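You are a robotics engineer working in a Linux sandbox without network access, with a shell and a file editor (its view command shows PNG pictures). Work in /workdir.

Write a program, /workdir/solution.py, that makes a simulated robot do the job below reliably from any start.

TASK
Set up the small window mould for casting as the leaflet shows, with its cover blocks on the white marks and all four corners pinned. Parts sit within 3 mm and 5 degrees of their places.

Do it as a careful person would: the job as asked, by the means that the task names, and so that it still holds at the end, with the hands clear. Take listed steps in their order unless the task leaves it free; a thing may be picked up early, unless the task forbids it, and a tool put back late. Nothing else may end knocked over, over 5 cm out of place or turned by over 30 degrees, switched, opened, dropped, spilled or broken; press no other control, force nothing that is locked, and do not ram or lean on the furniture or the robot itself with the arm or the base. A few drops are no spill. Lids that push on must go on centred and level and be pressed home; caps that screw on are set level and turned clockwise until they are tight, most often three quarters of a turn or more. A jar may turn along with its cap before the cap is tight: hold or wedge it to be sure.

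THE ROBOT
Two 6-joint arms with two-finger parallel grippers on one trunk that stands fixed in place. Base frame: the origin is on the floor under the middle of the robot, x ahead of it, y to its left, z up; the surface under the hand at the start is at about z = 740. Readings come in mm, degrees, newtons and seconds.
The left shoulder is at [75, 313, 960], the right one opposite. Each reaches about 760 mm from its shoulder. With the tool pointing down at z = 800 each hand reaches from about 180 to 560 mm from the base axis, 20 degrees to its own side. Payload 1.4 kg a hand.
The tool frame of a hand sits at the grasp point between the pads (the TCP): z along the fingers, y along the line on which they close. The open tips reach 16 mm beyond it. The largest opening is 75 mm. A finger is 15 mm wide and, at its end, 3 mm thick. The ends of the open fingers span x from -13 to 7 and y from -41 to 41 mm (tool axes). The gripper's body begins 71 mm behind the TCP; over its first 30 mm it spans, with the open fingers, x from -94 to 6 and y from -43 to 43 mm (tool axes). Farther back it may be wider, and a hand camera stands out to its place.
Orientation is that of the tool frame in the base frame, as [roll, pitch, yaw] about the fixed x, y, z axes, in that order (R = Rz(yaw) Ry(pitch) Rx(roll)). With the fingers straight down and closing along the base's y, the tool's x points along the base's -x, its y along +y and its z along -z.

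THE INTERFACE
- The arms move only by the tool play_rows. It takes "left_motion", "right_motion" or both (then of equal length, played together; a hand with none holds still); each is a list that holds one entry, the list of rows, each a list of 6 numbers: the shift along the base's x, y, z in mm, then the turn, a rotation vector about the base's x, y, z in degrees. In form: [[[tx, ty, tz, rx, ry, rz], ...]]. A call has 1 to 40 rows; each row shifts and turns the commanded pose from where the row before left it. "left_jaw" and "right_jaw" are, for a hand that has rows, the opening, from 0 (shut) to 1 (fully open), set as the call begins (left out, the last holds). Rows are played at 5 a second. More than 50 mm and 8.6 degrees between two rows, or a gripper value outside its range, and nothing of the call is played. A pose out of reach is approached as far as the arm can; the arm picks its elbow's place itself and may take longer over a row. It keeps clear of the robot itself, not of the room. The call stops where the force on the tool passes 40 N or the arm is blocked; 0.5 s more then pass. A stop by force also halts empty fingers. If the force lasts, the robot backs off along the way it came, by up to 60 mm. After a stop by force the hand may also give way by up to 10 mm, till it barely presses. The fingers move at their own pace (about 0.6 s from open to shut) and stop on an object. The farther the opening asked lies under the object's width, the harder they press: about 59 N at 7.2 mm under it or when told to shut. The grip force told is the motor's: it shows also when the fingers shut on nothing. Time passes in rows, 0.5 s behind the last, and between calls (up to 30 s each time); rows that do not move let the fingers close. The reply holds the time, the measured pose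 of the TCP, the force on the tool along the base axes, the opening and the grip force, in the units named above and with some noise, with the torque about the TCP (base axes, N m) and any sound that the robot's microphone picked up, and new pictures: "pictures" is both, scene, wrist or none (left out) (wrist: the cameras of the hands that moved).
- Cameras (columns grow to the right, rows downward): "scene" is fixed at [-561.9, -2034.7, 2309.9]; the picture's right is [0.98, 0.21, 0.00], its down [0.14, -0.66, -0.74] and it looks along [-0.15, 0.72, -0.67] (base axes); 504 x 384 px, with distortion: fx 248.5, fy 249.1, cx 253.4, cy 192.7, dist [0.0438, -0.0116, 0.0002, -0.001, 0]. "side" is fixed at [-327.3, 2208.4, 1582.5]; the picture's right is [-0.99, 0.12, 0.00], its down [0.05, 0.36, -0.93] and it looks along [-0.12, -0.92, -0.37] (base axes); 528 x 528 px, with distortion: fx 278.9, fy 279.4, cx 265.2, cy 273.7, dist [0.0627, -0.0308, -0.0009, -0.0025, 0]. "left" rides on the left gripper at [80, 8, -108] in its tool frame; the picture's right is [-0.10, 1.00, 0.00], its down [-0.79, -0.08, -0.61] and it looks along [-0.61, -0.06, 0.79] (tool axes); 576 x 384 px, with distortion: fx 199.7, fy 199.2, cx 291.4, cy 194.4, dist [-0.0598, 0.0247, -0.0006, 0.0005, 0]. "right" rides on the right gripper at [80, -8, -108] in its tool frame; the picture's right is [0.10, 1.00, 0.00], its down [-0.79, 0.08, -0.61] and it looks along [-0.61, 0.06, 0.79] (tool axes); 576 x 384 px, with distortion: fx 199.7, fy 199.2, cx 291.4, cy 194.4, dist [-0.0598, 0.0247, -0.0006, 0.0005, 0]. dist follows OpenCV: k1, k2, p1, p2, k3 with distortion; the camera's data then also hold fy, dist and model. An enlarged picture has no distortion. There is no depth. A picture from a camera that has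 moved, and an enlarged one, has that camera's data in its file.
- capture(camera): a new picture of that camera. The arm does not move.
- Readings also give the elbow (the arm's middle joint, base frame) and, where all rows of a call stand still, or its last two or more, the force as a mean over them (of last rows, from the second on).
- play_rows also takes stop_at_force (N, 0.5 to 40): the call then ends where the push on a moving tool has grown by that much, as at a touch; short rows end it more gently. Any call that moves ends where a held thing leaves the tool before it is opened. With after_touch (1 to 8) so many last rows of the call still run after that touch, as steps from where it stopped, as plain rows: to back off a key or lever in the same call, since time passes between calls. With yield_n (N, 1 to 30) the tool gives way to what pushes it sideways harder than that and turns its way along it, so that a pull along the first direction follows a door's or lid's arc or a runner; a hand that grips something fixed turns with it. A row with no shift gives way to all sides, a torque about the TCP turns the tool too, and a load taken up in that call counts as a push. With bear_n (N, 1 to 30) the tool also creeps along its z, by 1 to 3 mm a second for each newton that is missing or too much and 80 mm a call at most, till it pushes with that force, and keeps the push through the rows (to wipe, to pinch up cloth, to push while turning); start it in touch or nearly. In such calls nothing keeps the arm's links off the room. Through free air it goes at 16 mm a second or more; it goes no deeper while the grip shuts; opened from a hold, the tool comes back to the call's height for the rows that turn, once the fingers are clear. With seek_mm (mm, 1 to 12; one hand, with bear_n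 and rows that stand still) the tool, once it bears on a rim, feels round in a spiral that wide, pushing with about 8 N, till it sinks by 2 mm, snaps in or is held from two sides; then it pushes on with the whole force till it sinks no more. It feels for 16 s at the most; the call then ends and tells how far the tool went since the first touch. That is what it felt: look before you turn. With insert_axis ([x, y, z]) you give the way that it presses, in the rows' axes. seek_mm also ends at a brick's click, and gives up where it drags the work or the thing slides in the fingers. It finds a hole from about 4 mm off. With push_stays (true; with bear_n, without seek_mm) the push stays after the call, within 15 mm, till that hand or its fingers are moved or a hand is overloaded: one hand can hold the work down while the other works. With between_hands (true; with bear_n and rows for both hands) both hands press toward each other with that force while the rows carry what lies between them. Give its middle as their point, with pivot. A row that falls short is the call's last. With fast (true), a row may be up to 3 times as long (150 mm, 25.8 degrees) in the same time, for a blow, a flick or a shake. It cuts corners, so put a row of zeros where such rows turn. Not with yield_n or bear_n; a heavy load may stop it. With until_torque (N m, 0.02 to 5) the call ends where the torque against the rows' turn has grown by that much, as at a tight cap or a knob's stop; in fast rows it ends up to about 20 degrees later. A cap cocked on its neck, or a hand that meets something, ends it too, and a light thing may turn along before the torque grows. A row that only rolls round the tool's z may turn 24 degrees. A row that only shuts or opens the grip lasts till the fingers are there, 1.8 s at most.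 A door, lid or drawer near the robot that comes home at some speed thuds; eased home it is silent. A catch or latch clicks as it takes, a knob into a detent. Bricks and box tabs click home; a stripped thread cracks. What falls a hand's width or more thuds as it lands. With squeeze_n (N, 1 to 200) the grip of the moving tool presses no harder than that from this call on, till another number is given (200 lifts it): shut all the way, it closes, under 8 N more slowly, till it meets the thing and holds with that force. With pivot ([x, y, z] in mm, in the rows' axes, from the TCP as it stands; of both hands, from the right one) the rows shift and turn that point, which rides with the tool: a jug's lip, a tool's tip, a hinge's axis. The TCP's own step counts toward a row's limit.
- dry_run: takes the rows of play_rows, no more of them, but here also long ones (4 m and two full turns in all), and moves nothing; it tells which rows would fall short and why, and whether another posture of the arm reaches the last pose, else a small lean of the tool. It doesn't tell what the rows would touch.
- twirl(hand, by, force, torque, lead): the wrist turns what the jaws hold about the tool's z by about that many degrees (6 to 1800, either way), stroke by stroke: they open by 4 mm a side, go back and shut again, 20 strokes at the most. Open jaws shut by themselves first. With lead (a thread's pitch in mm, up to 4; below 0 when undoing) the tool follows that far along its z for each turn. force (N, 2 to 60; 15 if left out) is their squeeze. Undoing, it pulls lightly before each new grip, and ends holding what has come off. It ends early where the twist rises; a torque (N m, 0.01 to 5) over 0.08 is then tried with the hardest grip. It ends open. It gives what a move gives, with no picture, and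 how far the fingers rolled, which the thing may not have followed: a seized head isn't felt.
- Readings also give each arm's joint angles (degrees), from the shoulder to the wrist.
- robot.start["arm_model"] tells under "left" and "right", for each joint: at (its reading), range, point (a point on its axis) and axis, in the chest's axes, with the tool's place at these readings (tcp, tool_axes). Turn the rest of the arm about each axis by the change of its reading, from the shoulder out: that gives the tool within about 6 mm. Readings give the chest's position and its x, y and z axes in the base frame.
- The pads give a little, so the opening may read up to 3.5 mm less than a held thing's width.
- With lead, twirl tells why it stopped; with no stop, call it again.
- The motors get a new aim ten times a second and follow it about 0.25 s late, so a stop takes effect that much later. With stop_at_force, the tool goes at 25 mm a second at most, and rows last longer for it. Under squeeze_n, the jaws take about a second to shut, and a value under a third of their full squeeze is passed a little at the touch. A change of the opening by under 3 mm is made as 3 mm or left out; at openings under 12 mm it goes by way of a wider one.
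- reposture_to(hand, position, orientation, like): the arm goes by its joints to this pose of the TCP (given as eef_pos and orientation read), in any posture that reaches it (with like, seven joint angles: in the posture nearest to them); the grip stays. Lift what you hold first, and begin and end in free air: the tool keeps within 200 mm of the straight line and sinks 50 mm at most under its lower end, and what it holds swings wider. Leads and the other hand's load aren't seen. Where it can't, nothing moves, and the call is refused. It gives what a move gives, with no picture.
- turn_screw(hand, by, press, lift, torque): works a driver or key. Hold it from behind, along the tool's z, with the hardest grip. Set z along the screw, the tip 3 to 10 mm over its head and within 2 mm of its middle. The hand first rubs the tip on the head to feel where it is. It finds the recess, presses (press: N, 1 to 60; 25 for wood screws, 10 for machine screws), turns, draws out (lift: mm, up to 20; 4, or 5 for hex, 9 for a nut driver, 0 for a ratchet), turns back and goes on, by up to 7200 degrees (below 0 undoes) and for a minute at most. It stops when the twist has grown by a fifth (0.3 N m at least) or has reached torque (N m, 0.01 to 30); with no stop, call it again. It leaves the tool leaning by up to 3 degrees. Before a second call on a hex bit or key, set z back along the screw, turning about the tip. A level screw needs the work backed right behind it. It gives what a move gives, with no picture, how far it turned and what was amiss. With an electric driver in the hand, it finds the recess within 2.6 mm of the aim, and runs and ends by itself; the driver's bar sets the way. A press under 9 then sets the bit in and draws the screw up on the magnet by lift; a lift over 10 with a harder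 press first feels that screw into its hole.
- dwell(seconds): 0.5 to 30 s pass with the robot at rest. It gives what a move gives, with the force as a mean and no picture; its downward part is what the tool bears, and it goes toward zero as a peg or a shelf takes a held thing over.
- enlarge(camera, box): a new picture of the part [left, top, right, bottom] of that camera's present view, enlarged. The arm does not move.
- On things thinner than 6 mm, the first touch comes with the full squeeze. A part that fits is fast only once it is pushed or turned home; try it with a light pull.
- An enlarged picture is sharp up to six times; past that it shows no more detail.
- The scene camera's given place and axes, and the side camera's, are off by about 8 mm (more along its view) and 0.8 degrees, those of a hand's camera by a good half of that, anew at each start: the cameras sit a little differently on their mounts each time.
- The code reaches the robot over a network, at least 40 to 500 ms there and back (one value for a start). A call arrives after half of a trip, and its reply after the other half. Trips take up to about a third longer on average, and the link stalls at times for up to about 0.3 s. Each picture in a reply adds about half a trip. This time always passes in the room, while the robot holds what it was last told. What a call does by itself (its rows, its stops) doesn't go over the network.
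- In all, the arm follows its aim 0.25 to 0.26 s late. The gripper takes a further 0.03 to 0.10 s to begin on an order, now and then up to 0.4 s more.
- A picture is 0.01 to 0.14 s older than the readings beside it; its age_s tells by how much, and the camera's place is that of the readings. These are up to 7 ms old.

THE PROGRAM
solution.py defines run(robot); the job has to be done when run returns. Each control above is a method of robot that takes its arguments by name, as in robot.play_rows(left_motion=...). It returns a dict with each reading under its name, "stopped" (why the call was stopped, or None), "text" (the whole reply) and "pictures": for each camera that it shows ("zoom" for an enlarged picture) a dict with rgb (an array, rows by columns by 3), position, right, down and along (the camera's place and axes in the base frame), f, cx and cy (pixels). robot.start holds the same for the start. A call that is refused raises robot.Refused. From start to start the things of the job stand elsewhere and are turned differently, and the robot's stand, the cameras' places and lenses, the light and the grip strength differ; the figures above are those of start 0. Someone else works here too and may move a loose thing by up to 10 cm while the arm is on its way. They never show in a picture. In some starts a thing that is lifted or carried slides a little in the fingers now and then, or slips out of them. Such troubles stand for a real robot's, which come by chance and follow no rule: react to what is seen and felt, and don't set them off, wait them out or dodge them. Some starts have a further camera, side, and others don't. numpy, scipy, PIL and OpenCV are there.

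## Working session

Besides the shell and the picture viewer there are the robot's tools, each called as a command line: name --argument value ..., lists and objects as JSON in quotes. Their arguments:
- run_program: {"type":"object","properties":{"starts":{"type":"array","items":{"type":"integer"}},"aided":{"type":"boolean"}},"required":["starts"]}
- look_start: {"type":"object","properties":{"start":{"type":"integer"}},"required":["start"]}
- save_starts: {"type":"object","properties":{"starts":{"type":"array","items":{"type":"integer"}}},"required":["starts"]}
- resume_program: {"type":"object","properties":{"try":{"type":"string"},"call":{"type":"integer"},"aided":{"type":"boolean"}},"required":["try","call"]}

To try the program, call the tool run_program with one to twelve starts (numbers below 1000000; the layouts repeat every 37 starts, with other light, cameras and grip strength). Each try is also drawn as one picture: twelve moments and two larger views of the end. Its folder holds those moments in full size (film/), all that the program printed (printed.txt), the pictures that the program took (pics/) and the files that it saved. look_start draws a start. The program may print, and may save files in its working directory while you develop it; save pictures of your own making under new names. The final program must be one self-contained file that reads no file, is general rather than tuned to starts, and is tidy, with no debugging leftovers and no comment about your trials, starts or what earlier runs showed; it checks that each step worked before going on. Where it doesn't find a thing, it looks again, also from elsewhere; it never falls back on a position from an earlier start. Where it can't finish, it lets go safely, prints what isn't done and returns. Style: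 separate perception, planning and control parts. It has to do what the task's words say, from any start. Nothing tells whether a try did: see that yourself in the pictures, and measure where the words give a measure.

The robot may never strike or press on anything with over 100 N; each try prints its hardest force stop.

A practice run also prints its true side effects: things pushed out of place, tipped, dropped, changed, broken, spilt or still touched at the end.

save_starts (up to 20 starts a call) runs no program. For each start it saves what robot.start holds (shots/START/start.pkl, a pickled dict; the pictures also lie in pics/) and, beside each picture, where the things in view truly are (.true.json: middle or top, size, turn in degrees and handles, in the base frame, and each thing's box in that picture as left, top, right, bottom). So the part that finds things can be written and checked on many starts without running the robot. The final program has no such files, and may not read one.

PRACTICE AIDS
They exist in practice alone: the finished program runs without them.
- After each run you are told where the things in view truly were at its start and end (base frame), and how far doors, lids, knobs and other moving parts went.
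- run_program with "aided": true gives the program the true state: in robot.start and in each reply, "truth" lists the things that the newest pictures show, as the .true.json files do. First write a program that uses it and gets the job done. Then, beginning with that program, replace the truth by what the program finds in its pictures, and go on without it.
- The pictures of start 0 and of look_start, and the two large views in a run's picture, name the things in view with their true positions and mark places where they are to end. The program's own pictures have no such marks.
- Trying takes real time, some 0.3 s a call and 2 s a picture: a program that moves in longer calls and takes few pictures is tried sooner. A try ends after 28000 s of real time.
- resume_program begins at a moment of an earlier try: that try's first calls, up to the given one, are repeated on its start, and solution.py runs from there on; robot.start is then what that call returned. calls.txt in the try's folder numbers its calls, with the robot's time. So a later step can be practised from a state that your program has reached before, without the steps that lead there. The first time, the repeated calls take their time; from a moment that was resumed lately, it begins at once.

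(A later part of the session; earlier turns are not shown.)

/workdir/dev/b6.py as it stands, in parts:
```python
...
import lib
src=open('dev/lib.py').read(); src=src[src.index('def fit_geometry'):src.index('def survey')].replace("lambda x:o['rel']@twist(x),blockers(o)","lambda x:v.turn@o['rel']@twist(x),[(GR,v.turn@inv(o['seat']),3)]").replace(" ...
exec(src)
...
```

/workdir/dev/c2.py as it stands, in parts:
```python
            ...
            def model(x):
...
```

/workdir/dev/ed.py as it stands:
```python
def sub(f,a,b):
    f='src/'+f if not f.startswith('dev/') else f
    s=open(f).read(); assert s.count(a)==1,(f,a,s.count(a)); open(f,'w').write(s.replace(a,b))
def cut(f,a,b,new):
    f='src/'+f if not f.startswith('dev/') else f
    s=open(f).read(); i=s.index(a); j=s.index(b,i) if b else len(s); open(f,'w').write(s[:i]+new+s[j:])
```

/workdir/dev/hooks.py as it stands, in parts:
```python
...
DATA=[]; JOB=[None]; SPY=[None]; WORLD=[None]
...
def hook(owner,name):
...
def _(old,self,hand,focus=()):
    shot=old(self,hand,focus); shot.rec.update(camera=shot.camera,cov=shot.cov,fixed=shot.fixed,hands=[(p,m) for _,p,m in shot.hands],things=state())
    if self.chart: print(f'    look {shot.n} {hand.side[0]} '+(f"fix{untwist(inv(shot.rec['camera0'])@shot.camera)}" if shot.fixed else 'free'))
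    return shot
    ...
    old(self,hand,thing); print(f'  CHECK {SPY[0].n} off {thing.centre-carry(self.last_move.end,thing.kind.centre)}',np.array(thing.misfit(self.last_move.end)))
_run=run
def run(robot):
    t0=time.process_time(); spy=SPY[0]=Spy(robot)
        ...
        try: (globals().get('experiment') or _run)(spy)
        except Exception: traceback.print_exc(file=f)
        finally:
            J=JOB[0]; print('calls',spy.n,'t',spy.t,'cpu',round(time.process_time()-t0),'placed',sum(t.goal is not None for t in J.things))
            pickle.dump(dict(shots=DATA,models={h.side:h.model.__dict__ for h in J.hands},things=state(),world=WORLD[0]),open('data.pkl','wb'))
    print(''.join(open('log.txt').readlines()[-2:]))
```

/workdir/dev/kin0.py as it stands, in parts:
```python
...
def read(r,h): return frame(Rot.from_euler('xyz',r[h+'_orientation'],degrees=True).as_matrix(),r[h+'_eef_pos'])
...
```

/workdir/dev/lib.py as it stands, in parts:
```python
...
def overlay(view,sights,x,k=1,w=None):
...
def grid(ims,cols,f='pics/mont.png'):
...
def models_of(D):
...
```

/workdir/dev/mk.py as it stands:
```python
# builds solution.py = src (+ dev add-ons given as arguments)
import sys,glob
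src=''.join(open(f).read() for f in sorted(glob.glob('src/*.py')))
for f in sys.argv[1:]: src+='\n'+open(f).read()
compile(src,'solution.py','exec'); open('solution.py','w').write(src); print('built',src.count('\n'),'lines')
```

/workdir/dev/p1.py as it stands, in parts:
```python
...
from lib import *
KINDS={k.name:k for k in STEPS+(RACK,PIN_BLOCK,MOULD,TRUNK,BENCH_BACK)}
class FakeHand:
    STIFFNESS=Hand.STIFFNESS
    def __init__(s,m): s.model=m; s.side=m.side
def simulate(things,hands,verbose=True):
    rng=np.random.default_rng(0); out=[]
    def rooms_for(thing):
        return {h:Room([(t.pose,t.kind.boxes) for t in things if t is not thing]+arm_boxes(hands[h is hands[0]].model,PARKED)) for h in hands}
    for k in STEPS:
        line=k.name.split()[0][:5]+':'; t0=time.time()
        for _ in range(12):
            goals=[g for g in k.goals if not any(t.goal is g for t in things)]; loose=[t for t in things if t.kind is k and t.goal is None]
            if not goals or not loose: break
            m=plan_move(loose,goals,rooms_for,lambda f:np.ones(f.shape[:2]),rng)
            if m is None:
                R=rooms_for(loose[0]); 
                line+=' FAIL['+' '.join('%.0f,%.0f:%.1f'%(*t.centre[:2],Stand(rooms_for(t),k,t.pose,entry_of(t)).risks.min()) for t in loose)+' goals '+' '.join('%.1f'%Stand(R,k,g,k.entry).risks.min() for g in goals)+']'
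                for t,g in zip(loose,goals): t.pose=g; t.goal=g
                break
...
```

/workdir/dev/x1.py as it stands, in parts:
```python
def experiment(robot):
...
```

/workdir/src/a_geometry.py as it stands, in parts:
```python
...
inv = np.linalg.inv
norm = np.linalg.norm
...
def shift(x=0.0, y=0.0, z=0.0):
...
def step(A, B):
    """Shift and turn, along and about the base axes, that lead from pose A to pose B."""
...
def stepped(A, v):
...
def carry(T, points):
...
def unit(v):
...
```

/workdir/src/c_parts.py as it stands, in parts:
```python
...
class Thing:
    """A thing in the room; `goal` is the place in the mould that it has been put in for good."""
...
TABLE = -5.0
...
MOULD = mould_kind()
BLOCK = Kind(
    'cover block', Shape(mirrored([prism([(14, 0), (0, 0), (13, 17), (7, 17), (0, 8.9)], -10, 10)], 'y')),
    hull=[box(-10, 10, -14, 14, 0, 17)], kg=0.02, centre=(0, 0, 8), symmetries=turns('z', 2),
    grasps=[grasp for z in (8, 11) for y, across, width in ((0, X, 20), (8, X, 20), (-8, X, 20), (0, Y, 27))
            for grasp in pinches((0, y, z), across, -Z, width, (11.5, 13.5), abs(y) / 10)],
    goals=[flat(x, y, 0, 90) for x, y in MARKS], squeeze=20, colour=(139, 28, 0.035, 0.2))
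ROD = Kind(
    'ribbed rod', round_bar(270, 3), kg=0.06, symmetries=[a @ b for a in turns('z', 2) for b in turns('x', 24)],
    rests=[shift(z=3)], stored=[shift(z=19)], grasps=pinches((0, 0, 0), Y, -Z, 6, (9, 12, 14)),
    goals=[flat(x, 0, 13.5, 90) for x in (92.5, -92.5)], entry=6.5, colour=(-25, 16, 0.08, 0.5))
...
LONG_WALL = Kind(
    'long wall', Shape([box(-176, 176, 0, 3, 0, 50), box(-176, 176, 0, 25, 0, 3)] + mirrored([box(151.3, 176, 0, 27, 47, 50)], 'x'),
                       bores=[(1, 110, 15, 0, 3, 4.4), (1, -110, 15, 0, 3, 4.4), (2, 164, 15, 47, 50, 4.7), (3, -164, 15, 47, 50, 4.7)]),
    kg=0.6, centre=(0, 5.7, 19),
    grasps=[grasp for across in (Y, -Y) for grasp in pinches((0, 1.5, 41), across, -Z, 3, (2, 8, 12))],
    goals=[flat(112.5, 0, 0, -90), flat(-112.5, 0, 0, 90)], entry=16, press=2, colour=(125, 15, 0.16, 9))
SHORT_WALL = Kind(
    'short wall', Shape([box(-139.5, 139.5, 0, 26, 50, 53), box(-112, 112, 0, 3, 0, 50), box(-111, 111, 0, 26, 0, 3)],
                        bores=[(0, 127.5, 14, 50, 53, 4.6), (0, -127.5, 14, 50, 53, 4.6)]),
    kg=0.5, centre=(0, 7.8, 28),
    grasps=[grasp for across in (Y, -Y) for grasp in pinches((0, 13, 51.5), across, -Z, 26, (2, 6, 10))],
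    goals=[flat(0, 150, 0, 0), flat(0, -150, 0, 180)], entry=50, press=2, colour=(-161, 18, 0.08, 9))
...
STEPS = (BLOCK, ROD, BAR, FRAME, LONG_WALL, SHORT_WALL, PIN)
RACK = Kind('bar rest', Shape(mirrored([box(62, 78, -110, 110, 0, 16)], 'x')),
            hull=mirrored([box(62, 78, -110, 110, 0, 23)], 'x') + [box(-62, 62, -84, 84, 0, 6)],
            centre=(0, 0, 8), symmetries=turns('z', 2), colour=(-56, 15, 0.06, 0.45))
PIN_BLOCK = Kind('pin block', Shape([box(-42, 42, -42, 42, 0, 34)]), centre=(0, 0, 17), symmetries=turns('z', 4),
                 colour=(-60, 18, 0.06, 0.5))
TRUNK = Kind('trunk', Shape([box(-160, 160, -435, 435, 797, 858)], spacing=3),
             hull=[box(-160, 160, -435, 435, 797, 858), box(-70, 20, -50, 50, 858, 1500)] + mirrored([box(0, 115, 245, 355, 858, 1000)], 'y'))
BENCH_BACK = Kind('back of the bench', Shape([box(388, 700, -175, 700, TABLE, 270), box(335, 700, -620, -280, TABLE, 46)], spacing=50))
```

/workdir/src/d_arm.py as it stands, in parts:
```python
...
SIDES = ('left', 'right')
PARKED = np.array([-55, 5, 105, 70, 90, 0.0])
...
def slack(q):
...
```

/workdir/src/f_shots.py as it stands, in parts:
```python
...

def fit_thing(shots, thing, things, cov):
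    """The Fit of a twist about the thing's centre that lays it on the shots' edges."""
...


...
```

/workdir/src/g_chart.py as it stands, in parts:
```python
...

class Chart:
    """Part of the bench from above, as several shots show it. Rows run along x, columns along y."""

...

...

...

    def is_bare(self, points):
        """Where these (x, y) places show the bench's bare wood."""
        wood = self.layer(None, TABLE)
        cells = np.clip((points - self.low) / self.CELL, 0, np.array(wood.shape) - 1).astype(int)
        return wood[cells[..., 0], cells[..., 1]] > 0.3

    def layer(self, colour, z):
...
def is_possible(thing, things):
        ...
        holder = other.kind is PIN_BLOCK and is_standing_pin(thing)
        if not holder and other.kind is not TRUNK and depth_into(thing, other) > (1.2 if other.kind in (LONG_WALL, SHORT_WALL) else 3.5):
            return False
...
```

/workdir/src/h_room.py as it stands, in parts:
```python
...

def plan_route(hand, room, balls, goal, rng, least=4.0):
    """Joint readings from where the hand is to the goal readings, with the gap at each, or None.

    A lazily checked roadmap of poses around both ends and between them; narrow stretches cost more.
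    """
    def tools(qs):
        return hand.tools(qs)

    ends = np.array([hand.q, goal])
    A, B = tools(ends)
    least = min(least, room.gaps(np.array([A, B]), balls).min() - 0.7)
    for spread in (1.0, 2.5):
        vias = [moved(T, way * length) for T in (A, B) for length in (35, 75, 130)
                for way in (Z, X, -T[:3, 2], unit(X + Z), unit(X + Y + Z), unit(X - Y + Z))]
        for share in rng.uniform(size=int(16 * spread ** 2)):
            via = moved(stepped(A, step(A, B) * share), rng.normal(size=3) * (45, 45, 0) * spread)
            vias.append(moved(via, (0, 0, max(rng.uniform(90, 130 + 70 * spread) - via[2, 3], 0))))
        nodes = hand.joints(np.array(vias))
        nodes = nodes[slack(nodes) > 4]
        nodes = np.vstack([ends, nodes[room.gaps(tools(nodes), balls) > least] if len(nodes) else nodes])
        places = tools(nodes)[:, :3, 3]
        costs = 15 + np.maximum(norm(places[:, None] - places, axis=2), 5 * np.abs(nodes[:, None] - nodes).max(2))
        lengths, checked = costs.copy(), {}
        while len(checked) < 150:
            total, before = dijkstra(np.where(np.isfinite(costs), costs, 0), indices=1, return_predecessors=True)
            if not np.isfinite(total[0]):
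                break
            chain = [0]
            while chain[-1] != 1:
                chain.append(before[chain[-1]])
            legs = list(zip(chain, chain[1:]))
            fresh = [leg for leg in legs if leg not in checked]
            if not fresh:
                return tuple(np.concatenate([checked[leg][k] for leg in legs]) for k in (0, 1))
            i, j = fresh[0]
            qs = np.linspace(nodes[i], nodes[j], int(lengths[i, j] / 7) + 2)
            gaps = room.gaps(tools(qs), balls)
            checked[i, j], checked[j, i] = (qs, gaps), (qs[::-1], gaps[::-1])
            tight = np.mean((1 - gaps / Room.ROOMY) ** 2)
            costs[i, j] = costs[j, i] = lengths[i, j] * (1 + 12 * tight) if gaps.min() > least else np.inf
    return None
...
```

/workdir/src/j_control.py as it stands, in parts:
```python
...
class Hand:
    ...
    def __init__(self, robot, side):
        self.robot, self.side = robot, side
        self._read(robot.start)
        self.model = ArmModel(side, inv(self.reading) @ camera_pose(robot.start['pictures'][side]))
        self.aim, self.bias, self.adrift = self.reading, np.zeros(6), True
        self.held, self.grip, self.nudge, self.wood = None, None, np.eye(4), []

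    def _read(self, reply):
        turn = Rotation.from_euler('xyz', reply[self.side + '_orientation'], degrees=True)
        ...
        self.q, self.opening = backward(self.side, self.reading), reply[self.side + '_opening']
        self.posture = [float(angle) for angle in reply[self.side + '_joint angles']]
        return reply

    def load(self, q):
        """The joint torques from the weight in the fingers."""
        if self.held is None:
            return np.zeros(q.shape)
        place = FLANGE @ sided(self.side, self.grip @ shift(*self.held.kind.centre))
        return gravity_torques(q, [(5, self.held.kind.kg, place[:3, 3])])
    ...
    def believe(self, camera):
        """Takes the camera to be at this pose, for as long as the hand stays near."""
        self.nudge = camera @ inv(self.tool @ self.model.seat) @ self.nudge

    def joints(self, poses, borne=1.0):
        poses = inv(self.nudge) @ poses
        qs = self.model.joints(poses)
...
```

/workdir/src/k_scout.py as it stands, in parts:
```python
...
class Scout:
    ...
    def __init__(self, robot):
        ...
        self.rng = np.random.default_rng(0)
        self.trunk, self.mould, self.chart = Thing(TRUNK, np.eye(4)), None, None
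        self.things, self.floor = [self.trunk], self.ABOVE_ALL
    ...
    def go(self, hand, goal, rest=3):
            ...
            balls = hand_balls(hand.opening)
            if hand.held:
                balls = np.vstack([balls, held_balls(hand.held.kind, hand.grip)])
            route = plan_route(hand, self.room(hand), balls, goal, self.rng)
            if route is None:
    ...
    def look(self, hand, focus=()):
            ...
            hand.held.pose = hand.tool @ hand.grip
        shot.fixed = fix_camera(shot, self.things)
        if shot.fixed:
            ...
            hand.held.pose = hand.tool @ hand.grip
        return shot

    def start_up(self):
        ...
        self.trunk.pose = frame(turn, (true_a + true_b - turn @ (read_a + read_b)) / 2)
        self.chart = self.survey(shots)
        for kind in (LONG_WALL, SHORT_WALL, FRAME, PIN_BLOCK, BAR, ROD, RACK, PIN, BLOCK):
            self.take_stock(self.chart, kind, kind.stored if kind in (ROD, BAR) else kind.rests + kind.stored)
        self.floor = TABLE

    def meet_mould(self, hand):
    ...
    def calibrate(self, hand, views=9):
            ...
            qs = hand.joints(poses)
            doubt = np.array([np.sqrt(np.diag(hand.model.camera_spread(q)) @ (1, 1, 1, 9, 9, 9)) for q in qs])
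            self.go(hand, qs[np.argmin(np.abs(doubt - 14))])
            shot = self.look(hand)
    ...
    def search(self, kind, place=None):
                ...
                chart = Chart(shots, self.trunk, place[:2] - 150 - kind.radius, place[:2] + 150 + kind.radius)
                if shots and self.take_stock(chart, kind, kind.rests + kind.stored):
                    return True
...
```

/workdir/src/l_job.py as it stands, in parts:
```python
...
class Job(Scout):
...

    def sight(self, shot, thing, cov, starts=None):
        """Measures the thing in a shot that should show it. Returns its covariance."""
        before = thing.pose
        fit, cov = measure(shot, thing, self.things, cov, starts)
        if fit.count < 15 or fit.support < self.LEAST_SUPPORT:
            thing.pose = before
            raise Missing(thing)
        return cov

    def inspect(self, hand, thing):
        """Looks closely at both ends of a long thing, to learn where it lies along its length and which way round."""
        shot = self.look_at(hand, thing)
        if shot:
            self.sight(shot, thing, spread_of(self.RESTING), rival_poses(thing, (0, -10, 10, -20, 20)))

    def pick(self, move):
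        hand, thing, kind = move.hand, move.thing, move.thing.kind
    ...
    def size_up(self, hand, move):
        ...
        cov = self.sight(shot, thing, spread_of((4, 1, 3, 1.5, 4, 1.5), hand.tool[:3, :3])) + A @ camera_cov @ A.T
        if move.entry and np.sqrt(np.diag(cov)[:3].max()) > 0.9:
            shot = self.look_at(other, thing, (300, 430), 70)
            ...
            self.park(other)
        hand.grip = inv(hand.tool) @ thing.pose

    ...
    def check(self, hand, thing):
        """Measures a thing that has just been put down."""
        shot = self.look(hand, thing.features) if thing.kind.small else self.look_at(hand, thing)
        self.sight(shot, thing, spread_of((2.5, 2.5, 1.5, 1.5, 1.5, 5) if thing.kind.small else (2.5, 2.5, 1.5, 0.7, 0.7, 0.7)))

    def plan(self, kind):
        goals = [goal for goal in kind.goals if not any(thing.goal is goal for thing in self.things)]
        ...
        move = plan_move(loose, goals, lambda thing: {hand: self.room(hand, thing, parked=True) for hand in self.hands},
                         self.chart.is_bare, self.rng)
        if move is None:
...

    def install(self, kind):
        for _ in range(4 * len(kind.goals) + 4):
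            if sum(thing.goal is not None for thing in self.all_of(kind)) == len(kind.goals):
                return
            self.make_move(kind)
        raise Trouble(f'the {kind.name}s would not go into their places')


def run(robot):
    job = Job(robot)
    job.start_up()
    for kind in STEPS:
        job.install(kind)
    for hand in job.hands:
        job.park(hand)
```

```bash
cd /workdir; cat runs/024_start6/log.txt | cut -c1-230; tail -32 runs/024_start12/log.txt | cut -c1-230
```

```text
  stock long wall [((163.0), (473.0), (0.78), (0.68)), ((51.0), (385.0), (0.67), (0.59))] 
  stock short wall [((-13.0), (218.0), (0.94), (0.66)), ((-9.0), (310.0), (0.94), (0.66))] 
  stock core frame [((242.0), (-34.0), (0.78), (0.62))] 
  stock pin block [((210.0), (267.0), (0.72), (0.61))] 
  stock grille bar [((-68.0), (-248.0), (0.65), (0.88)), ((-66.0), (-286.0), (0.63), (0.89)), ((-63.0), (-324.0), (0.63), (0.88)), ((-61.0), (-363.0), (0.59), (0.87))] 
  stock ribbed rod [((-55.0), (-438.0), (0.93), (0.78)), ((-38.0), (-437.0), (0.86), (0.73))] 
  stock bar rest [((-61.0), (-343.0), (0.61), (0.59))] 
  stock corner pin [((322.0), (380.0), (0.72), (0.9)), ((192.0), (197.0), (0.66), (0.85)), ((274.0), (121.0), (0.63), (0.88)), ((321.0), (231.0), (0.6), (0.82))] 
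  stock cover block [((81.0), (-499.0), (0.81), (0.96)), ((221.0), (-547.0), (0.83), (0.9)), ((138.0), (-396.0), (0.76), (0.88)), ((306.0), (-179.0), (0.74), (0.79))] 
MOVE 76 cover block right risk6.3 [  81. -499.] lean6 -> [-92. 100.] lean6 goal grip[-8.1  0.  17.3]
    settle 79 x1 [ 0.6 -0.5  1.4 -0.1 -0.1  0.1]
    look 81 r free
      measure n416 sup0.02 sc-87 d[ 0.9 -0.1  0.   0.   0.  -1.6] sig[1.1 1.2 0.3] cam[-0.1  0.  -0.2]
Traceback (most recent call last):
  File "solution.py", line 1878, in run
    try: (globals().get('experiment') or _run)(spy)
         ~~~~~~~~~~~~~~~~~~~~~~~~~~~~~~~~~~~~~^^^^^
  File "solution.py", line 1801, in run
    job.install(kind)
    ~~~~~~~~~~~^^^^^^
  File "solution.py", line 1793, in install
    self.make_move(kind)
    ~~~~~~~~~~~~~~^^^^^^
  File "solution.py", line 1782, in make_move
    self.pick(move)
    ~~~~~~~~~^^^^^^
  File "solution.py", line 1835, in <lambda>
    new=lambda *a,**k: f(old,*a,**k)
                       ~^^^^^^^^^^^^
  File "solution.py", line 1865, in _
    print(f'MOVE {SPY[0].n} {m.thing.kind.name} {m.hand.side} risk{m.risk:.1f} {f(m.start)} -> {f(m.end)} '+('goal' if m.goal is not None else 'stage')+f' grip{carry(inv(m.grasp),m.thing.kind.centre)}'); old(self,m); print(f'  pic
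                                                                                                                                                                                                            ~~~^^^^^^^^
  File "solution.py", line 1698, in pick
    self.sight(shot, thing, spread_of(self.RESTING) + spread_of((0, 0, 0, 0, 0, 8 * kind.small)))
    ~~~~~~~~~~^^^^^^^^^^^^^^^^^^^^^^^^^^^^^^^^^^^^^^^^^^^^^^^^^^^^^^^^^^^^^^^^^^^^^^^^^^^^^^^^^^^
  File "solution.py", line 1679, in sight
    raise Missing(thing)
<run_path>.Missing: a cover block is not where it was
calls 81 t 313.9 cpu 88 placed 0
MOVE 76 cover block right risk5.9 [ 116. -310.] lean6 -> [ -92. -100.] lean6 goal grip[-8.1  0.  17.3]
    settle 79 x1 [ 1.2  0.3  0.8 -0.  -0.1  0. ]
    look 81 r free
      measure n404 sup0.96 sc167 d[ 0.3 -0.4  0.3  0.  -0.4 -0.4] sig[0.8 0.9 0.3] cam[-0.9  0.1 -1.2] err[-0.3  1.   0.8] yaw1 tilt0
    settle 83 x2 [ 0.9 -0.5  0.9 -0.1 -0.1  0. ]
  picked 86 opening 19.1
Traceback (most recent call last):
  File "solution.py", line 1878, in run
    try: (globals().get('experiment') or _run)(spy)
         ~~~~~~~~~~~~~~~~~~~~~~~~~~~~~~~~~~~~~^^^^^
  File "solution.py", line 1801, in run
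    job.install(kind)
    ~~~~~~~~~~~^^^^^^
  File "solution.py", line 1793, in install
    self.make_move(kind)
    ~~~~~~~~~~~~~~^^^^^^
  File "solution.py", line 1783, in make_move
    self.put(move)
    ~~~~~~~~^^^^^^
  File "solution.py", line 1835, in <lambda>
    new=lambda *a,**k: f(old,*a,**k)
                       ~^^^^^^^^^^^^
  File "solution.py", line 1870, in _
    def _(old,self,m): self.last_move=m; old(self,m)
                                         ~~~^^^^^^^^
  File "solution.py", line 1727, in put
    self.go(hand, hand.joints(poses[0] @ inv(hand.grip)))
    ~~~~~~~^^^^^^^^^^^^^^^^^^^^^^^^^^^^^^^^^^^^^^^^^^^^^^
  File "solution.py", line 1501, in go
    raise Trouble(f'the {hand.side} hand finds no free way')
<run_path>.Trouble: the right hand finds no free way
calls 86 t 297.1 cpu 90 placed 0
```

```bash
cd /workdir; export OMP_NUM_THREADS=1; python - <<'E'
import sys; sys.path.insert(0,'dev')
from ed import *
sub('g_chart.py',"(1.2 if other.kind in (LONG_WALL, SHORT_WALL) else 3.5)","(1.2 if other.kind in (LONG_WALL, SHORT_WALL, ROD) else 3.5)")
sub('g_chart.py','''    def is_bare(self, points):
        """Where these (x, y) places show the bench's bare wood."""
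        wood = self.layer(None, TABLE)
        cells = np.clip((points - self.low) / self.CELL, 0, np.array(wood.shape) - 1).astype(int)
        return wood[cells[..., 0], cells[..., 1]] > 0.3
''','''    def bareness(self):
        """A function that tells which (x, y) places show the bench's bare wood."""
        return functools.partial(look_up, self.layer(None, TABLE) > 0.3, self.low, self.CELL)
''')
sub('g_chart.py','class Chart:','''def look_up(grid, low, cell, places):
    cells = np.clip((places - low) / cell, 0, np.array(grid.shape) - 1).astype(int)
    return grid[cells[..., 0], cells[..., 1]]


class Chart:''')
sub('k_scout.py',"self.trunk, self.mould, self.chart = Thing","self.trunk, self.mould, self.is_bare = Thing")
sub('k_scout.py',"        self.chart = self.survey(shots)\n","        chart = self.survey(shots)\n")
sub('k_scout.py',"self.take_stock(self.chart, kind,","self.take_stock(chart, kind,")
sub('k_scout.py',"        self.floor = TABLE\n","        self.floor, self.is_bare = TABLE, chart.bareness()\n")
sub('l_job.py',"self.chart.is_bare","self.is_bare")
sub('dev/hooks.py',"if self.chart: print","if self.is_bare: print")
sub('dev/hooks.py',"_run=run\n",'''KINDS={k.name:k for k in STEPS+(RACK,PIN_BLOCK,MOULD,TRUNK,BENCH_BACK)}
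def freeze(J):
    gi=lambda t:None if t.goal is None else [g is t.goal for g in t.kind.goals].index(True)
    return dict(n=SPY[0].n,world=WORLD[0],things=[(t.kind.name,t.pose,gi(t)) for t in J.things],bare=J.is_bare and J.is_bare.args,
        hands=[{**{k:v for k,v in h.__dict__.items() if k not in('robot','model','held')},'model':dict(h.model.__dict__,sightings=list(h.model.sightings)),'held':h.held and J.things.index(h.held)} for h in J.hands],
        rest={k:v for k,v in J.__dict__.items() if k not in('hands','things','trunk','mould','is_bare','last_move','robot') and not isinstance(v,(dict,set))})
def thaw(S,robot):
    J=Job.__new__(Job); J.__dict__.update(S['rest']); JOB[0]=J; WORLD[0]=S['world']; J.things=[]; J.hands=[]; J.robot=robot
    for n,P,g in S['things']: t=Thing(KINDS[n],P); t.goal=None if g is None else t.kind.goals[g]; J.things.append(t)
    J.trunk,J.mould=J.things[:2]; J.is_bare=S['bare'] and functools.partial(look_up,*S['bare'])
    for d in S['hands']:
        h=Hand.__new__(Hand); h.__dict__.update(d); h.robot=robot; h.model=ArmModel.__new__(ArmModel); h.model.__dict__.update(d['model']); h.held=d['held'] and J.things[d['held']]; J.hands.append(h)
    return J
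@hook(Job,'make_move')
def _(old,self,*a):
    pickle.dump(freeze(self),open(f'state{SPY[0].n:04d}.pkl','wb')); print(f'STATE {SPY[0].n} cpu {time.process_time():.0f}'); return old(self,*a)
_run=run
''')
sub('dev/hooks.py',"            pickle.dump(dict(shots=DATA,","            pickle.dump(freeze(J),open('last.pkl','wb'))\n            pickle.dump(dict(shots=DATA,")
E
cat > dev/r1.py <<'E'
from p1 import *
D=pickle.load(open('runs/024_start12/data.pkl','rb')); Ms=models_of(D)
things=[Thing(KINDS[n],P) for n,P,g in D['things']]
hands=[]
for s in SIDES:
    h=Hand.__new__(Hand); h.model=Ms[s]; h.side=s; h.held=None; h.nudge=np.eye(4); h.q=PARKED; h.opening=19; hands.append(h)
J=Job.__new__(Job); J.hands=hands; J.things=things; J.floor=TABLE; J.rng=np.random.default_rng(0); J.is_bare=lambda f:np.ones(f.shape[:2])
m=J.plan(BLOCK); h=m.hand; print(m.risk,m.start[:3,3],m.end[:3,3])
h.held=m.thing; h.grip=inv(m.grasp); h.q=h.joints(shift(z=18)@m.start@m.grasp); B=shift(z=12)@m.end@m.grasp; print(h.q,h.joints(B))
room=J.room(h); balls=np.vstack([hand_balls(19),held_balls(BLOCK,h.grip)])
print(room.gaps(np.array([h.tool,B]),balls))
for w in (Z,X,-B[:3,2],unit(X+Z)): print([(room.gaps(moved(B,w*l)[None],balls)[0].round(1),slack(h.joints(moved(B,w*l))).round()) for l in (10,20,35,75,130)])
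print(plan_route(h,room,balls,h.joints(B),J.rng) is None)
E
python dev/r1.py | sed 's/np.float..//g'
```

```text
5.930009738607433 [ 116.78 -309.98   -4.75] [ -92.5 -100.     0. ]
[-11.31  38.81  98.35  41.78  95.87  75.81] [ 37.31  12.8  140.5   22.91  93.26  38.94]
[18.19  6.  ]
[((6.0), (32.0)), ((6.0), (33.0)), ((10.0), (35.0)), ((25.0), (39.0)), ((25.0), (29.0))]
[((-0.5), (33.0)), ((-3.5), (35.0)), ((-4.5), (38.0)), ((-0.5), (47.0)), ((-0.5), (54.0))]
[((7.0), (32.0)), ((8.1), (33.0)), ((13.5), (34.0)), ((25.0), (38.0)), ((25.0), (29.0))]
[((-1.1), (33.0)), ((-4.0), (35.0)), ((1.6), (38.0)), ((21.7), (47.0)), ((25.0), (37.0))]
True
```

```bash
cd /workdir; export OMP_NUM_THREADS=1; python - <<'E'
import sys; sys.path.insert(0,'dev')
from ed import *
cut('h_room.py','def plan_route(','# ====','''def plan_route(hand, room, balls, goal, rng, least=4.0):
    """Joint readings from where the hand is to the goal readings, with the gap at each, or None.

    A lazily checked roadmap of poses around both ends and between them. Narrow stretches cost more,
    and so do, as the search goes on, the legs that are still unchecked.
    """
    ends = np.array([hand.q, goal])
    A, B = hand.tools(ends)
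    least = min(least, room.gaps(np.array([A, B]), balls).min() - 0.7)
    for spread in (1.0, 2.5):
        vias = [moved(T, heading * length) for T in (A, B) for length in (35, 75, 130)
                for heading in (Z, X, -T[:3, 2], unit(X + Z), unit(X + Y + Z), unit(X - Y + Z))]
        vias += [moved(T, rng.normal(size=3) * (25, 25, 10)) for T in (A, B) for _ in range(int(8 * (spread - 1)))]
        for share in rng.uniform(size=int(16 * spread ** 2)):
            via = moved(stepped(A, step(A, B) * share), rng.normal(size=3) * (45, 45, 0) * spread)
            vias.append(moved(via, (0, 0, max(rng.uniform(90, 130 + 70 * spread) - via[2, 3], 0))))
        nodes = hand.joints(np.array(vias))
        nodes = nodes[slack(nodes) > 2]
        nodes = np.vstack([ends, nodes[room.gaps(hand.tools(nodes), balls) > least] if len(nodes) else nodes])
        places = hand.tools(nodes)[:, :3, 3]
        lengths = 15 + np.maximum(norm(places[:, None] - places, axis=2), 5 * np.abs(nodes[:, None] - nodes).max(2))
        costs, checked = np.full(lengths.shape, np.nan), {}
        for count in range(250):
            guess = np.where(np.isnan(costs), lengths * (1 + count / 8), costs)
            total, before = dijkstra(np.where(np.isfinite(guess), guess, 0), indices=1, return_predecessors=True)
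            if not np.isfinite(total[0]):
                break
            chain = [0]
            while chain[-1] != 1:
                chain.append(before[chain[-1]])
            legs = list(zip(chain, chain[1:]))
            fresh = [leg for leg in legs if leg not in checked]
            if not fresh:
                return tuple(np.concatenate([checked[leg][k] for leg in legs]) for k in (0, 1))
            i, j = fresh[-(count % 2)]
            qs = np.linspace(nodes[i], nodes[j], int(lengths[i, j] / 7) + 2)
            gaps = room.gaps(hand.tools(qs), balls)
            checked[i, j], checked[j, i] = (qs, gaps), (qs[::-1], gaps[::-1])
            tight = np.mean((1 - gaps / Room.ROOMY) ** 2)
            costs[i, j] = costs[j, i] = lengths[i, j] * (1 + 12 * tight) if gaps.min() > least else np.inf
    return None


''')
cut('l_job.py','    def install(self','def run(','''    def install(self, kind):
        for _ in range(4 * len(kind.goals) + 4):
            if sum(thing.goal is not None for thing in self.all_of(kind)) == len(kind.goals):
                return
            try:
                if len(self.all_of(kind)) < len(kind.goals):
                    self.search(kind)
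                self.make_move(kind)
            except Missing as missing:
                print(missing)
                if any(hand.held for hand in self.hands):
                    raise
                self.things.remove(missing.thing)
                self.search(kind, missing.thing.centre)
        raise Trouble(f'the {kind.name}s would not go into their places')


''')
E
cat >> dev/r1.py <<'E'
for i in range(3):
    t=time.time(); r=plan_route(h,room,balls,h.joints(B),J.rng); print(time.time()-t,r[1].round()[::2])
E
python dev/r1.py | tail -4; python dev/mk.py dev/hooks.py
```

```text
0.05677008628845215 [18. 22. 25. 25. 25. 25. 25. 25. 25. 25. 25. 25. 25. 25. 25. 25. 25. 25. 25. 25. 25. 25. 23. 22. 22. 23. 18. 13. 11. 13. 13.  9.  7.  6.  6.]
0.06751418113708496 [18. 25. 25. 25. 25. 25. 25. 25. 25. 25. 25. 25. 25. 25. 25. 25. 25. 25. 25. 25. 25. 25. 25. 25. 25. 25. 25. 24. 25. 25. 25. 25. 25. 25. 25. 25. 25. 25. 25. 25. 20. 13.
 10.  6.  6.  6.]
0.0699470043182373 [18. 22. 25. 25. 25. 25. 25. 25. 25. 25. 25. 25. 25. 25. 25. 25. 25. 25. 25. 25. 22. 23. 25. 25. 25. 25. 25. 25. 25. 25. 25. 25. 25. 25. 24. 16. 11.  9.  6.  6.  6.]
built 1912 lines
```

run_program --starts '[6,12]' --aided true

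```text
start 6: the program ran to its end; ended at 348 s after 88 calls; force stops 0; side effects: vm block3 is still touched; picture: runs/025_start6/film.png
truly, at the start (base frame, mm): cover block middle [467.0, -396.0, 748.0], turned -103.0 degrees; cover block middle [636.0, -180.0, 748.0], turned -24.0 degrees; cover block middle [411.0, -499.0, 748.0], turned 17.0 degrees; cover block middle [550.0, -547.0, 748.0], turned 29.0 degrees; short grille bar middle [262.0, -248.0, 762.0], turned 3.0 degrees; short grille bar middle [265.0, -286.0, 762.0], turned 3.0 degrees; short grille bar middle [267.0, -324.0, 762.0], turned 3.0 degrees; short grille bar middle [269.0, -362.0, 762.0], turned 3.0 degrees; ribbed rod middle [272.0, -400.0, 759.0], turned 3.0 degrees; ribbed rod middle [274.0, -438.0, 759.0], turned 3.0 degrees; core frame middle [571.0, -35.0, 749.0], turned -89.0 degrees; long mould wall middle [380.0, 391.0, 765.0], turned 4.0 degrees; long mould wall middle [496.0, 480.0, 765.0], turned -10.0 degrees; short mould wall middle [318.0, 222.0, 767.0], turned 1.0 degrees; short mould wall middle [321.0, 316.0, 767.0], turned 6.0 degrees; corner pin middle [657.0, 371.0, 749.0], turned -146.0 degrees
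truly, at the end (base frame, mm): cover block middle [636.0, -180.0, 748.0], turned -24.0 degrees; cover block middle [238.0, 101.0, 763.0], turned 90.0 degrees; short grille bar middle [262.0, -248.0, 762.0], turned 3.0 degrees; short grille bar middle [265.0, -286.0, 762.0], turned 3.0 degrees; short grille bar middle [267.0, -324.0, 762.0], turned 3.0 degrees; short grille bar middle [269.0, -362.0, 762.0], turned 3.0 degrees; ribbed rod middle [272.0, -400.0, 759.0], turned 3.0 degrees; ribbed rod middle [274.0, -438.0, 759.0], turned 3.0 degrees; core frame middle [571.0, -35.0, 749.0], turned -89.0 degrees; long mould wall middle [380.0, 391.0, 765.0], turned 4.0 degrees; long mould wall middle [496.0, 480.0, 765.0], turned -10.0 degrees; short mould wall middle [318.0, 222.0, 767.0], turned 1.0 degrees; short mould wall middle [321.0, 316.0, 767.0], turned 6.0 degrees; corner pin middle [657.0, 371.0, 749.0], turned -146.0 degrees; mould pallet middle [330.0, 0.0, 764.0], turned -90.0 degrees; pin block middle [540.0, 265.0, 757.0], turned -90.0 degrees
<run_path>.Missing: a cover block is not where it was
calls 88 t 347.6 cpu 90 placed 0

start 12: the program ran to its end; ended at 314 s after 89 calls; force stops 0; side effects: vm block2 is still touched; picture: runs/025_start12/film.png
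truly, at the start (base frame, mm): cover block middle [566.0, -271.0, 748.0], turned 37.0 degrees; cover block middle [447.0, -361.0, 748.0], turned -176.0 degrees; cover block middle [542.0, -387.0, 748.0], turned 107.0 degrees; cover block middle [477.0, -461.0, 748.0], turned 158.0 degrees; short grille bar middle [224.0, -292.0, 762.0], turned 11.0 degrees; short grille bar middle [231.0, -330.0, 762.0], turned 11.0 degrees; short grille bar middle [238.0, -367.0, 762.0], turned 11.0 degrees; short grille bar middle [245.0, -404.0, 762.0], turned 11.0 degrees; ribbed rod middle [252.0, -442.0, 759.0], turned 11.0 degrees; ribbed rod middle [259.0, -479.0, 759.0], turned 11.0 degrees; core frame middle [613.0, -92.0, 749.0], turned -90.0 degrees; long mould wall middle [349.0, 296.0, 765.0], turned 2.0 degrees; long mould wall middle [354.0, 356.0, 765.0], turned -3.0 degrees; short mould wall middle [285.0, 173.0, 767.0], turned -2.0 degrees; short mould wall middle [311.0, 236.0, 767.0], turned -5.0 degrees; corner pin middle [585.0, 71.0, 749.0], turned -58.0 degrees
truly, at the end (base frame, mm): cover block middle [566.0, -271.0, 748.0], turned 37.0 degrees; cover block middle [542.0, -387.0, 748.0], turned 107.0 degrees; cover block middle [477.0, -461.0, 748.0], turned 158.0 degrees; short grille bar middle [224.0, -292.0, 762.0], turned 11.0 degrees; short grille bar middle [231.0, -330.0, 762.0], turned 11.0 degrees; short grille bar middle [238.0, -367.0, 762.0], turned 11.0 degrees; short grille bar middle [245.0, -404.0, 762.0], turned 11.0 degrees; ribbed rod middle [252.0, -442.0, 759.0], turned 11.0 degrees; ribbed rod middle [259.0, -479.0, 759.0], turned 11.0 degrees; core frame middle [613.0, -92.0, 749.0], turned -90.0 degrees; long mould wall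 middle [349.0, 296.0, 765.0], turned 2.0 degrees; long mould wall middle [354.0, 356.0, 765.0], turned -3.0 degrees; short mould wall middle [285.0, 173.0, 767.0], turned -2.0 degrees; short mould wall middle [311.0, 236.0, 767.0], turned -5.0 degrees; corner pin middle [585.0, 71.0, 749.0], turned -58.0 degrees; corner pin middle [634.0, 307.0, 749.0], turned 10.0 degrees
<run_path>.Missing: a cover block is not where it was
calls 89 t 313.4 cpu 90 placed 0
```

```bash
cd /workdir; export OMP_NUM_THREADS=1; for s in 6 12; do grep -A14 STATE runs/025_start$s/log.txt | cut -c1-200 | grep -v -E 'File|Trace'; done
python - <<'E'
import sys; sys.path.insert(0,'dev')
from ed import *
s=open('dev/lib.py').read()
s+='''
KINDS={k.name:k for k in STEPS+(RACK,PIN_BLOCK,MOULD,TRUNK,BENCH_BACK)}
def load2(f):
    D=pickle.load(open(f+'/data.pkl','rb')); return {d['n']:d for d in D['shots']},D
def shot2(d):
    pics=[dict(p,rgb=cv2.imdecode(p['rgb'],1)[:,:,::-1]) for p in d['pics']]
    sh=Shot(pics,d.get('camera',d['camera0']),d.get('cov',d['cov0']),d['seat'],d['opening']); sh.n=d['n']
    if 'hands' in d: sh.hands=[(s,p,m) for s,(p,m) in zip([PALM,FINGERS[1],FINGERS[-1]]*2,d['hands'])]
    things=[Thing(KINDS[n],P) for n,P,g in d['things']]
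    for t,(n,P,g) in zip(things,d['things']): t.goal=P if g else None
    return sh,things
def show_measure(d,k=-1,which='after'):
    sh,things=shot2(d); ims=[]
    if not d['measures']: return [v.rgb for v in sh.views]
    m=d['measures'][k]; t=things[m['index']]; t.pose=m[which]; sh.camera=m['camera2' if which=='after' else 'camera']
    S=sh.sights(t.kind.shape,lambda x:inv(sh.camera)@t.pose,sh.blockers(things,t),gap=3)
    for v in sh.views:
        im=overlay(v,S,None).copy(); im=cv2.resize(im,(576,384)); cv2.putText(im,str(d['n']),(5,20),0,.7,(255,255,0),2); ims.append(im)
    return ims
'''
open('dev/lib.py','w').write(s)
E
cat > dev/v2.py <<'E'
import sys; sys.path.insert(0,'dev')
from lib import *
ims=[]
for a in sys.argv[1:]:
    if a.startswith('runs/'): S,D=load2(a)
    else: ims+=show_measure(S[int(a)])
grid(ims,min(len(ims),3 if len(ims)!=4 else 2))
E
python dev/v2.py runs/025_start6 88 runs/025_start12 89
```

```text
STATE 75 cpu 91
MOVE 76 cover block right risk6.1 [  82. -499.] lean6 -> [-92. 100.] lean6 goal grip[-8.1  0.  17.3]
    settle 79 x1 [ 1.3 -1.3  1.1 -0.3 -0.2  0.1]
    look 81 r free
      measure n352 sup0.96 sc144 d[ 0.2  1.   0.1  0.1 -0.   0.3] sig[1.1 1.1 0.3] cam[-0.2  0.  -1.2]
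    settle 82 x1 [ 0.2  0.9 -1.   0.1 -0.  -0. ]
  picked 85 opening 19.2
    settle 87 x1 [ 0.6 -0.2  1.   0.1  0.1 -0.1]
    look 88 r free
      measure n0 sup0.00 sc0 d[0. 0. 0. 0. 0. 0.] sig[4. 1. 3.] cam[ 0. -0.  0.] err[-0.9 -0.7  1.5] yaw-0 tilt1
a cover block is not where it was
    try: (globals().get('experiment') or _run)(spy)
         ~~~~~~~~~~~~~~~~~~~~~~~~~~~~~~~~~~~~~^^^^^
--
    pickle.dump(freeze(self),open(f'state{SPY[0].n:04d}.pkl','wb')); print(f'STATE {SPY[0].n} cpu {time.process_time():.0f}'); return old(self,*a)
                                                                                                                                      ~~~^^^^^^^^^
    self.put(move)
    ~~~~~~~~^^^^^^
    new=lambda *a,**k: f(old,*a,**k)
                       ~^^^^^^^^^^^^
    def _(old,self,m): self.last_move=m; old(self,m)
                                         ~~~^^^^^^^^
    self.size_up(hand, move)
    ~~~~~~~~~~~~^^^^^^^^^^^^
STATE 75 cpu 90
MOVE 76 cover block right risk6.1 [ 117. -311.] lean6 -> [ -92. -100.] lean6 goal grip[-8.1  0.  17.3]
    settle 79 x1 [ 0.7 -0.1  1.3 -0.  -0.4 -0. ]
    look 81 r free
      measure n405 sup0.96 sc166 d[ 0.7  1.4  0.1  0.1 -0.4 -0.3] sig[1.  1.2 0.3] cam[-0.9 -0.3 -0.8] err[0.6 1.8 0.6] yaw1 tilt0
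    settle 82 x1 [-1.   0.1 -0.2  0.2  0.1 -0.1]
  picked 85 opening 19.1
    settle 87 x1 [ 0.4  0.6  0.2 -0.1  0.   0.2]
    look 89 r fix[-0.  -0.1  0.7 -0.1  0.  -0.2]
      measure n0 sup0.00 sc0 d[0. 0. 0. 0. 0. 0.] sig[4. 1. 3.] cam[ 0. -0. -0.] err[-1.4 -0.4  1.9] yaw1 tilt1
a cover block is not where it was
    try: (globals().get('experiment') or _run)(spy)
         ~~~~~~~~~~~~~~~~~~~~~~~~~~~~~~~~~~~~~^^^^^
--
    pickle.dump(freeze(self),open(f'state{SPY[0].n:04d}.pkl','wb')); print(f'STATE {SPY[0].n} cpu {time.process_time():.0f}'); return old(self,*a)
                                                                                                                                      ~~~^^^^^^^^^
    self.put(move)
    ~~~~~~~~^^^^^^
    new=lambda *a,**k: f(old,*a,**k)
                       ~^^^^^^^^^^^^
    def _(old,self,m): self.last_move=m; old(self,m)
                                         ~~~^^^^^^^^
    self.size_up(hand, move)
    ~~~~~~~~~~~~^^^^^^^^^^^^
```

View /workdir/pics/mont.png

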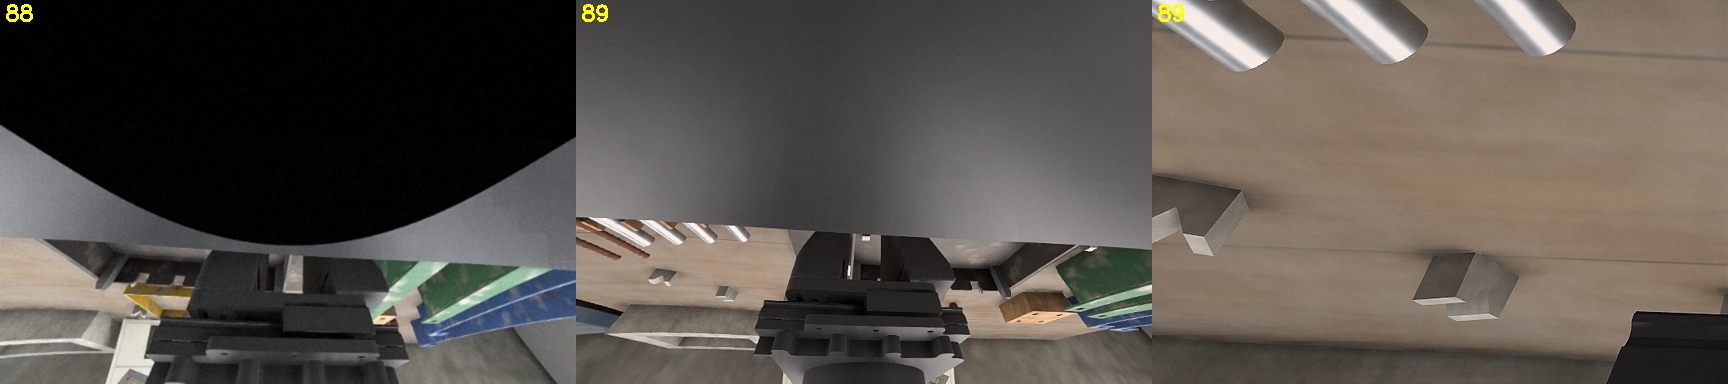

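```bash
cd /workdir; export OMP_NUM_THREADS=1; python - <<'E'
import sys; sys.path.insert(0,'dev')
from ed import *
sub('j_control.py',"""        self.robot, self.side = robot, side
        self._read(robot.start)
""","""        self.robot, self.side = robot, side
        self.held, self.grip, self.nudge, self.wood = None, None, np.eye(4), []
        self._read(robot.start)
""")
sub('j_control.py',"""True
        self.held, self.grip, self.nudge, self.wood = None, None, np.eye(4), []
""","True\n")
sub('j_control.py',"""_joint angles']]
        return reply
""","""_joint angles']]
        self._place_held()
        return reply

    def _place_held(self):
        if self.held:
            self.held.pose = self.tool @ self.grip
""")
sub('j_control.py',"@ self.nudge\n\n    def joints","@ self.nudge\n        self._place_held()\n\n    def joints")
sub('k_scout.py',"""        if hand.held:
            hand.held.pose = hand.tool @ hand.grip
        shot.fixed""","        shot.fixed")
sub('k_scout.py',"""        if hand.held:
            hand.held.pose = hand.tool @ hand.grip
        return shot""","        return shot")
cut('l_job.py','    def sight(','    def inspect(','''    def sight(self, shot, thing, cov, starts=None):
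        """Measures the thing in a shot, as far as that shows it. Returns its covariance."""
        if shot is None or shot.shows(carry(thing.pose, thing.kind.outline), self.things, thing).mean() < 0.06:
            return cov
        before = thing.pose
        fit, cov = measure(shot, thing, self.things, cov, starts)
        if fit.support < self.LEAST_SUPPORT:
            thing.pose = before
            raise Missing(thing)
        return cov

''')
cut('l_job.py','        shot = self.look_at(hand, thing)\n        if shot:','    def pick(','''        self.sight(self.look_at(hand, thing), thing, spread_of(self.RESTING), rival_poses(thing, (0, -10, 10, -20, 20)))

''')
cut('l_job.py','        if move.entry and np.sqrt','        hand.grip = inv(hand.tool)','''        if move.goal is not None and doubt(cov) > 0.9:
            self.sight(self.look_at(other, thing, (300, 430), 70), thing, cov, rival_poses(thing, (0, -8, 8), turned=False))
            self.park(other)
''')
cut('l_job.py','        shot = self.look(hand, thing.features) if thing.kind.small','    def plan(','''        cov = spread_of((2.5, 2.5, 1.5, 1.5, 1.5, 5) if thing.kind.small else (2.5, 2.5, 1.5, 0.7, 0.7, 0.7))
        if thing.kind.small:
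            cov = self.sight(self.look(hand, thing.features), thing, cov)
        for _ in range(2):
            if doubt(cov) > 0.9:
                cov = self.sight(self.look_at(hand, thing), thing, cov)

''')
sub('f_shots.py','def fit_thing(','''def doubt(cov):
    """The standard deviation of a place, in the direction in which it is known worst."""
    return np.sqrt(np.linalg.eigvalsh(cov[:3, :3])[-1])


def fit_thing(''')
sub('k_scout.py',"doubt = np.array([np.sqrt","unsure = np.array([np.sqrt")
sub('k_scout.py',"np.abs(doubt - 14)","np.abs(unsure - 14)")
cut('l_job.py','def run(',None,'''def finish(job):
    for kind in STEPS:
        job.install(kind)
    for hand in job.hands:
        job.park(hand)


def run(robot):
    job = Job(robot)
    job.start_up()
    finish(job)
''')
sub('dev/hooks.py',"except Exception: traceback.print_exc(file=f)","except Exception as e: print('EXC',repr(e),[f'{x.name}:{x.lineno}' for x in traceback.extract_tb(e.__traceback__) if x.name not in('_','<lambda>')])")
E
cat > dev/res.sh <<'E'
#!/bin/bash
# res.sh RUN CALL : builds a solution that goes on from the saved state
printf "def experiment(robot):\n    S=pickle.load(open('/workdir/runs/$1/state%04d.pkl','rb')); robot.n=S['n']; finish(thaw(S,robot))\n" $2 > dev/xres.py
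python dev/mk.py dev/hooks.py dev/xres.py
E
chmod +x dev/res.sh; sed -n '74,77p' runs/025_start12/calls.txt | cut -c1-150; dev/res.sh 025_start12 75
```

```text
74 237.7 s play_rows
75 238.8 s play_rows
76 275.2 s play_rows
77 276.5 s play_rows
built 1928 lines
```

resume_program --try "025_start12" --call 75 --aided true

```text
start 12: the program ran to its end; ended at 588 s after 118 calls; force stops 0; side effects: vm block3 is still touched; vm block4 is still touched; picture: runs/026_start12/film.png
truly, at the start (base frame, mm): cover block middle [566.0, -271.0, 748.0], turned 37.0 degrees; cover block middle [447.0, -361.0, 748.0], turned -176.0 degrees; cover block middle [542.0, -387.0, 748.0], turned 107.0 degrees; cover block middle [477.0, -461.0, 748.0], turned 158.0 degrees; short grille bar middle [224.0, -292.0, 762.0], turned 11.0 degrees; short grille bar middle [231.0, -330.0, 762.0], turned 11.0 degrees; short grille bar middle [238.0, -367.0, 762.0], turned 11.0 degrees; short grille bar middle [245.0, -404.0, 762.0], turned 11.0 degrees; ribbed rod middle [252.0, -442.0, 759.0], turned 11.0 degrees; ribbed rod middle [259.0, -479.0, 759.0], turned 11.0 degrees; core frame middle [613.0, -92.0, 749.0], turned -90.0 degrees; long mould wall middle [349.0, 296.0, 765.0], turned 2.0 degrees; long mould wall middle [354.0, 356.0, 765.0], turned -3.0 degrees; short mould wall middle [285.0, 173.0, 767.0], turned -2.0 degrees; short mould wall middle [311.0, 236.0, 767.0], turned -5.0 degrees; corner pin middle [585.0, 71.0, 749.0], turned -58.0 degrees
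truly, at the end (base frame, mm): cover block middle [566.0, -271.0, 748.0], turned 37.0 degrees; cover block middle [239.0, -147.0, 753.0], turned -90.0 degrees; cover block middle [244.0, -145.0, 787.0], turned 89.0 degrees; cover block middle [238.0, -148.0, 770.0], turned 89.0 degrees; short grille bar middle [224.0, -292.0, 762.0], turned 11.0 degrees; short grille bar middle [231.0, -330.0, 762.0], turned 11.0 degrees; short grille bar middle [238.0, -367.0, 762.0], turned 11.0 degrees; short grille bar middle [245.0, -404.0, 762.0], turned 11.0 degrees; ribbed rod middle [252.0, -442.0, 759.0], turned 11.0 degrees; ribbed rod middle [259.0, -479.0, 759.0], turned 11.0 degrees; core frame middle [613.0, -92.0, 749.0], turned -90.0 degrees; long mould wall middle [349.0, 296.0, 765.0], turned 2.0 degrees; long mould wall middle [354.0, 356.0, 765.0], turned -3.0 degrees; short mould wall middle [285.0, 173.0, 767.0], turned -2.0 degrees; short mould wall middle [311.0, 236.0, 767.0], turned -5.0 degrees; corner pin middle [585.0, 71.0, 749.0], turned -58.0 degrees
EXC Missing('a cover block is not where it was') ['run:1919', 'experiment:1928', 'finish:1820', 'install:1808', 'make_move:1795', 'put:1738', 'size_up:1726', 'sight:1691']
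calls 193 t 587.2 cpu 11 placed 0
```

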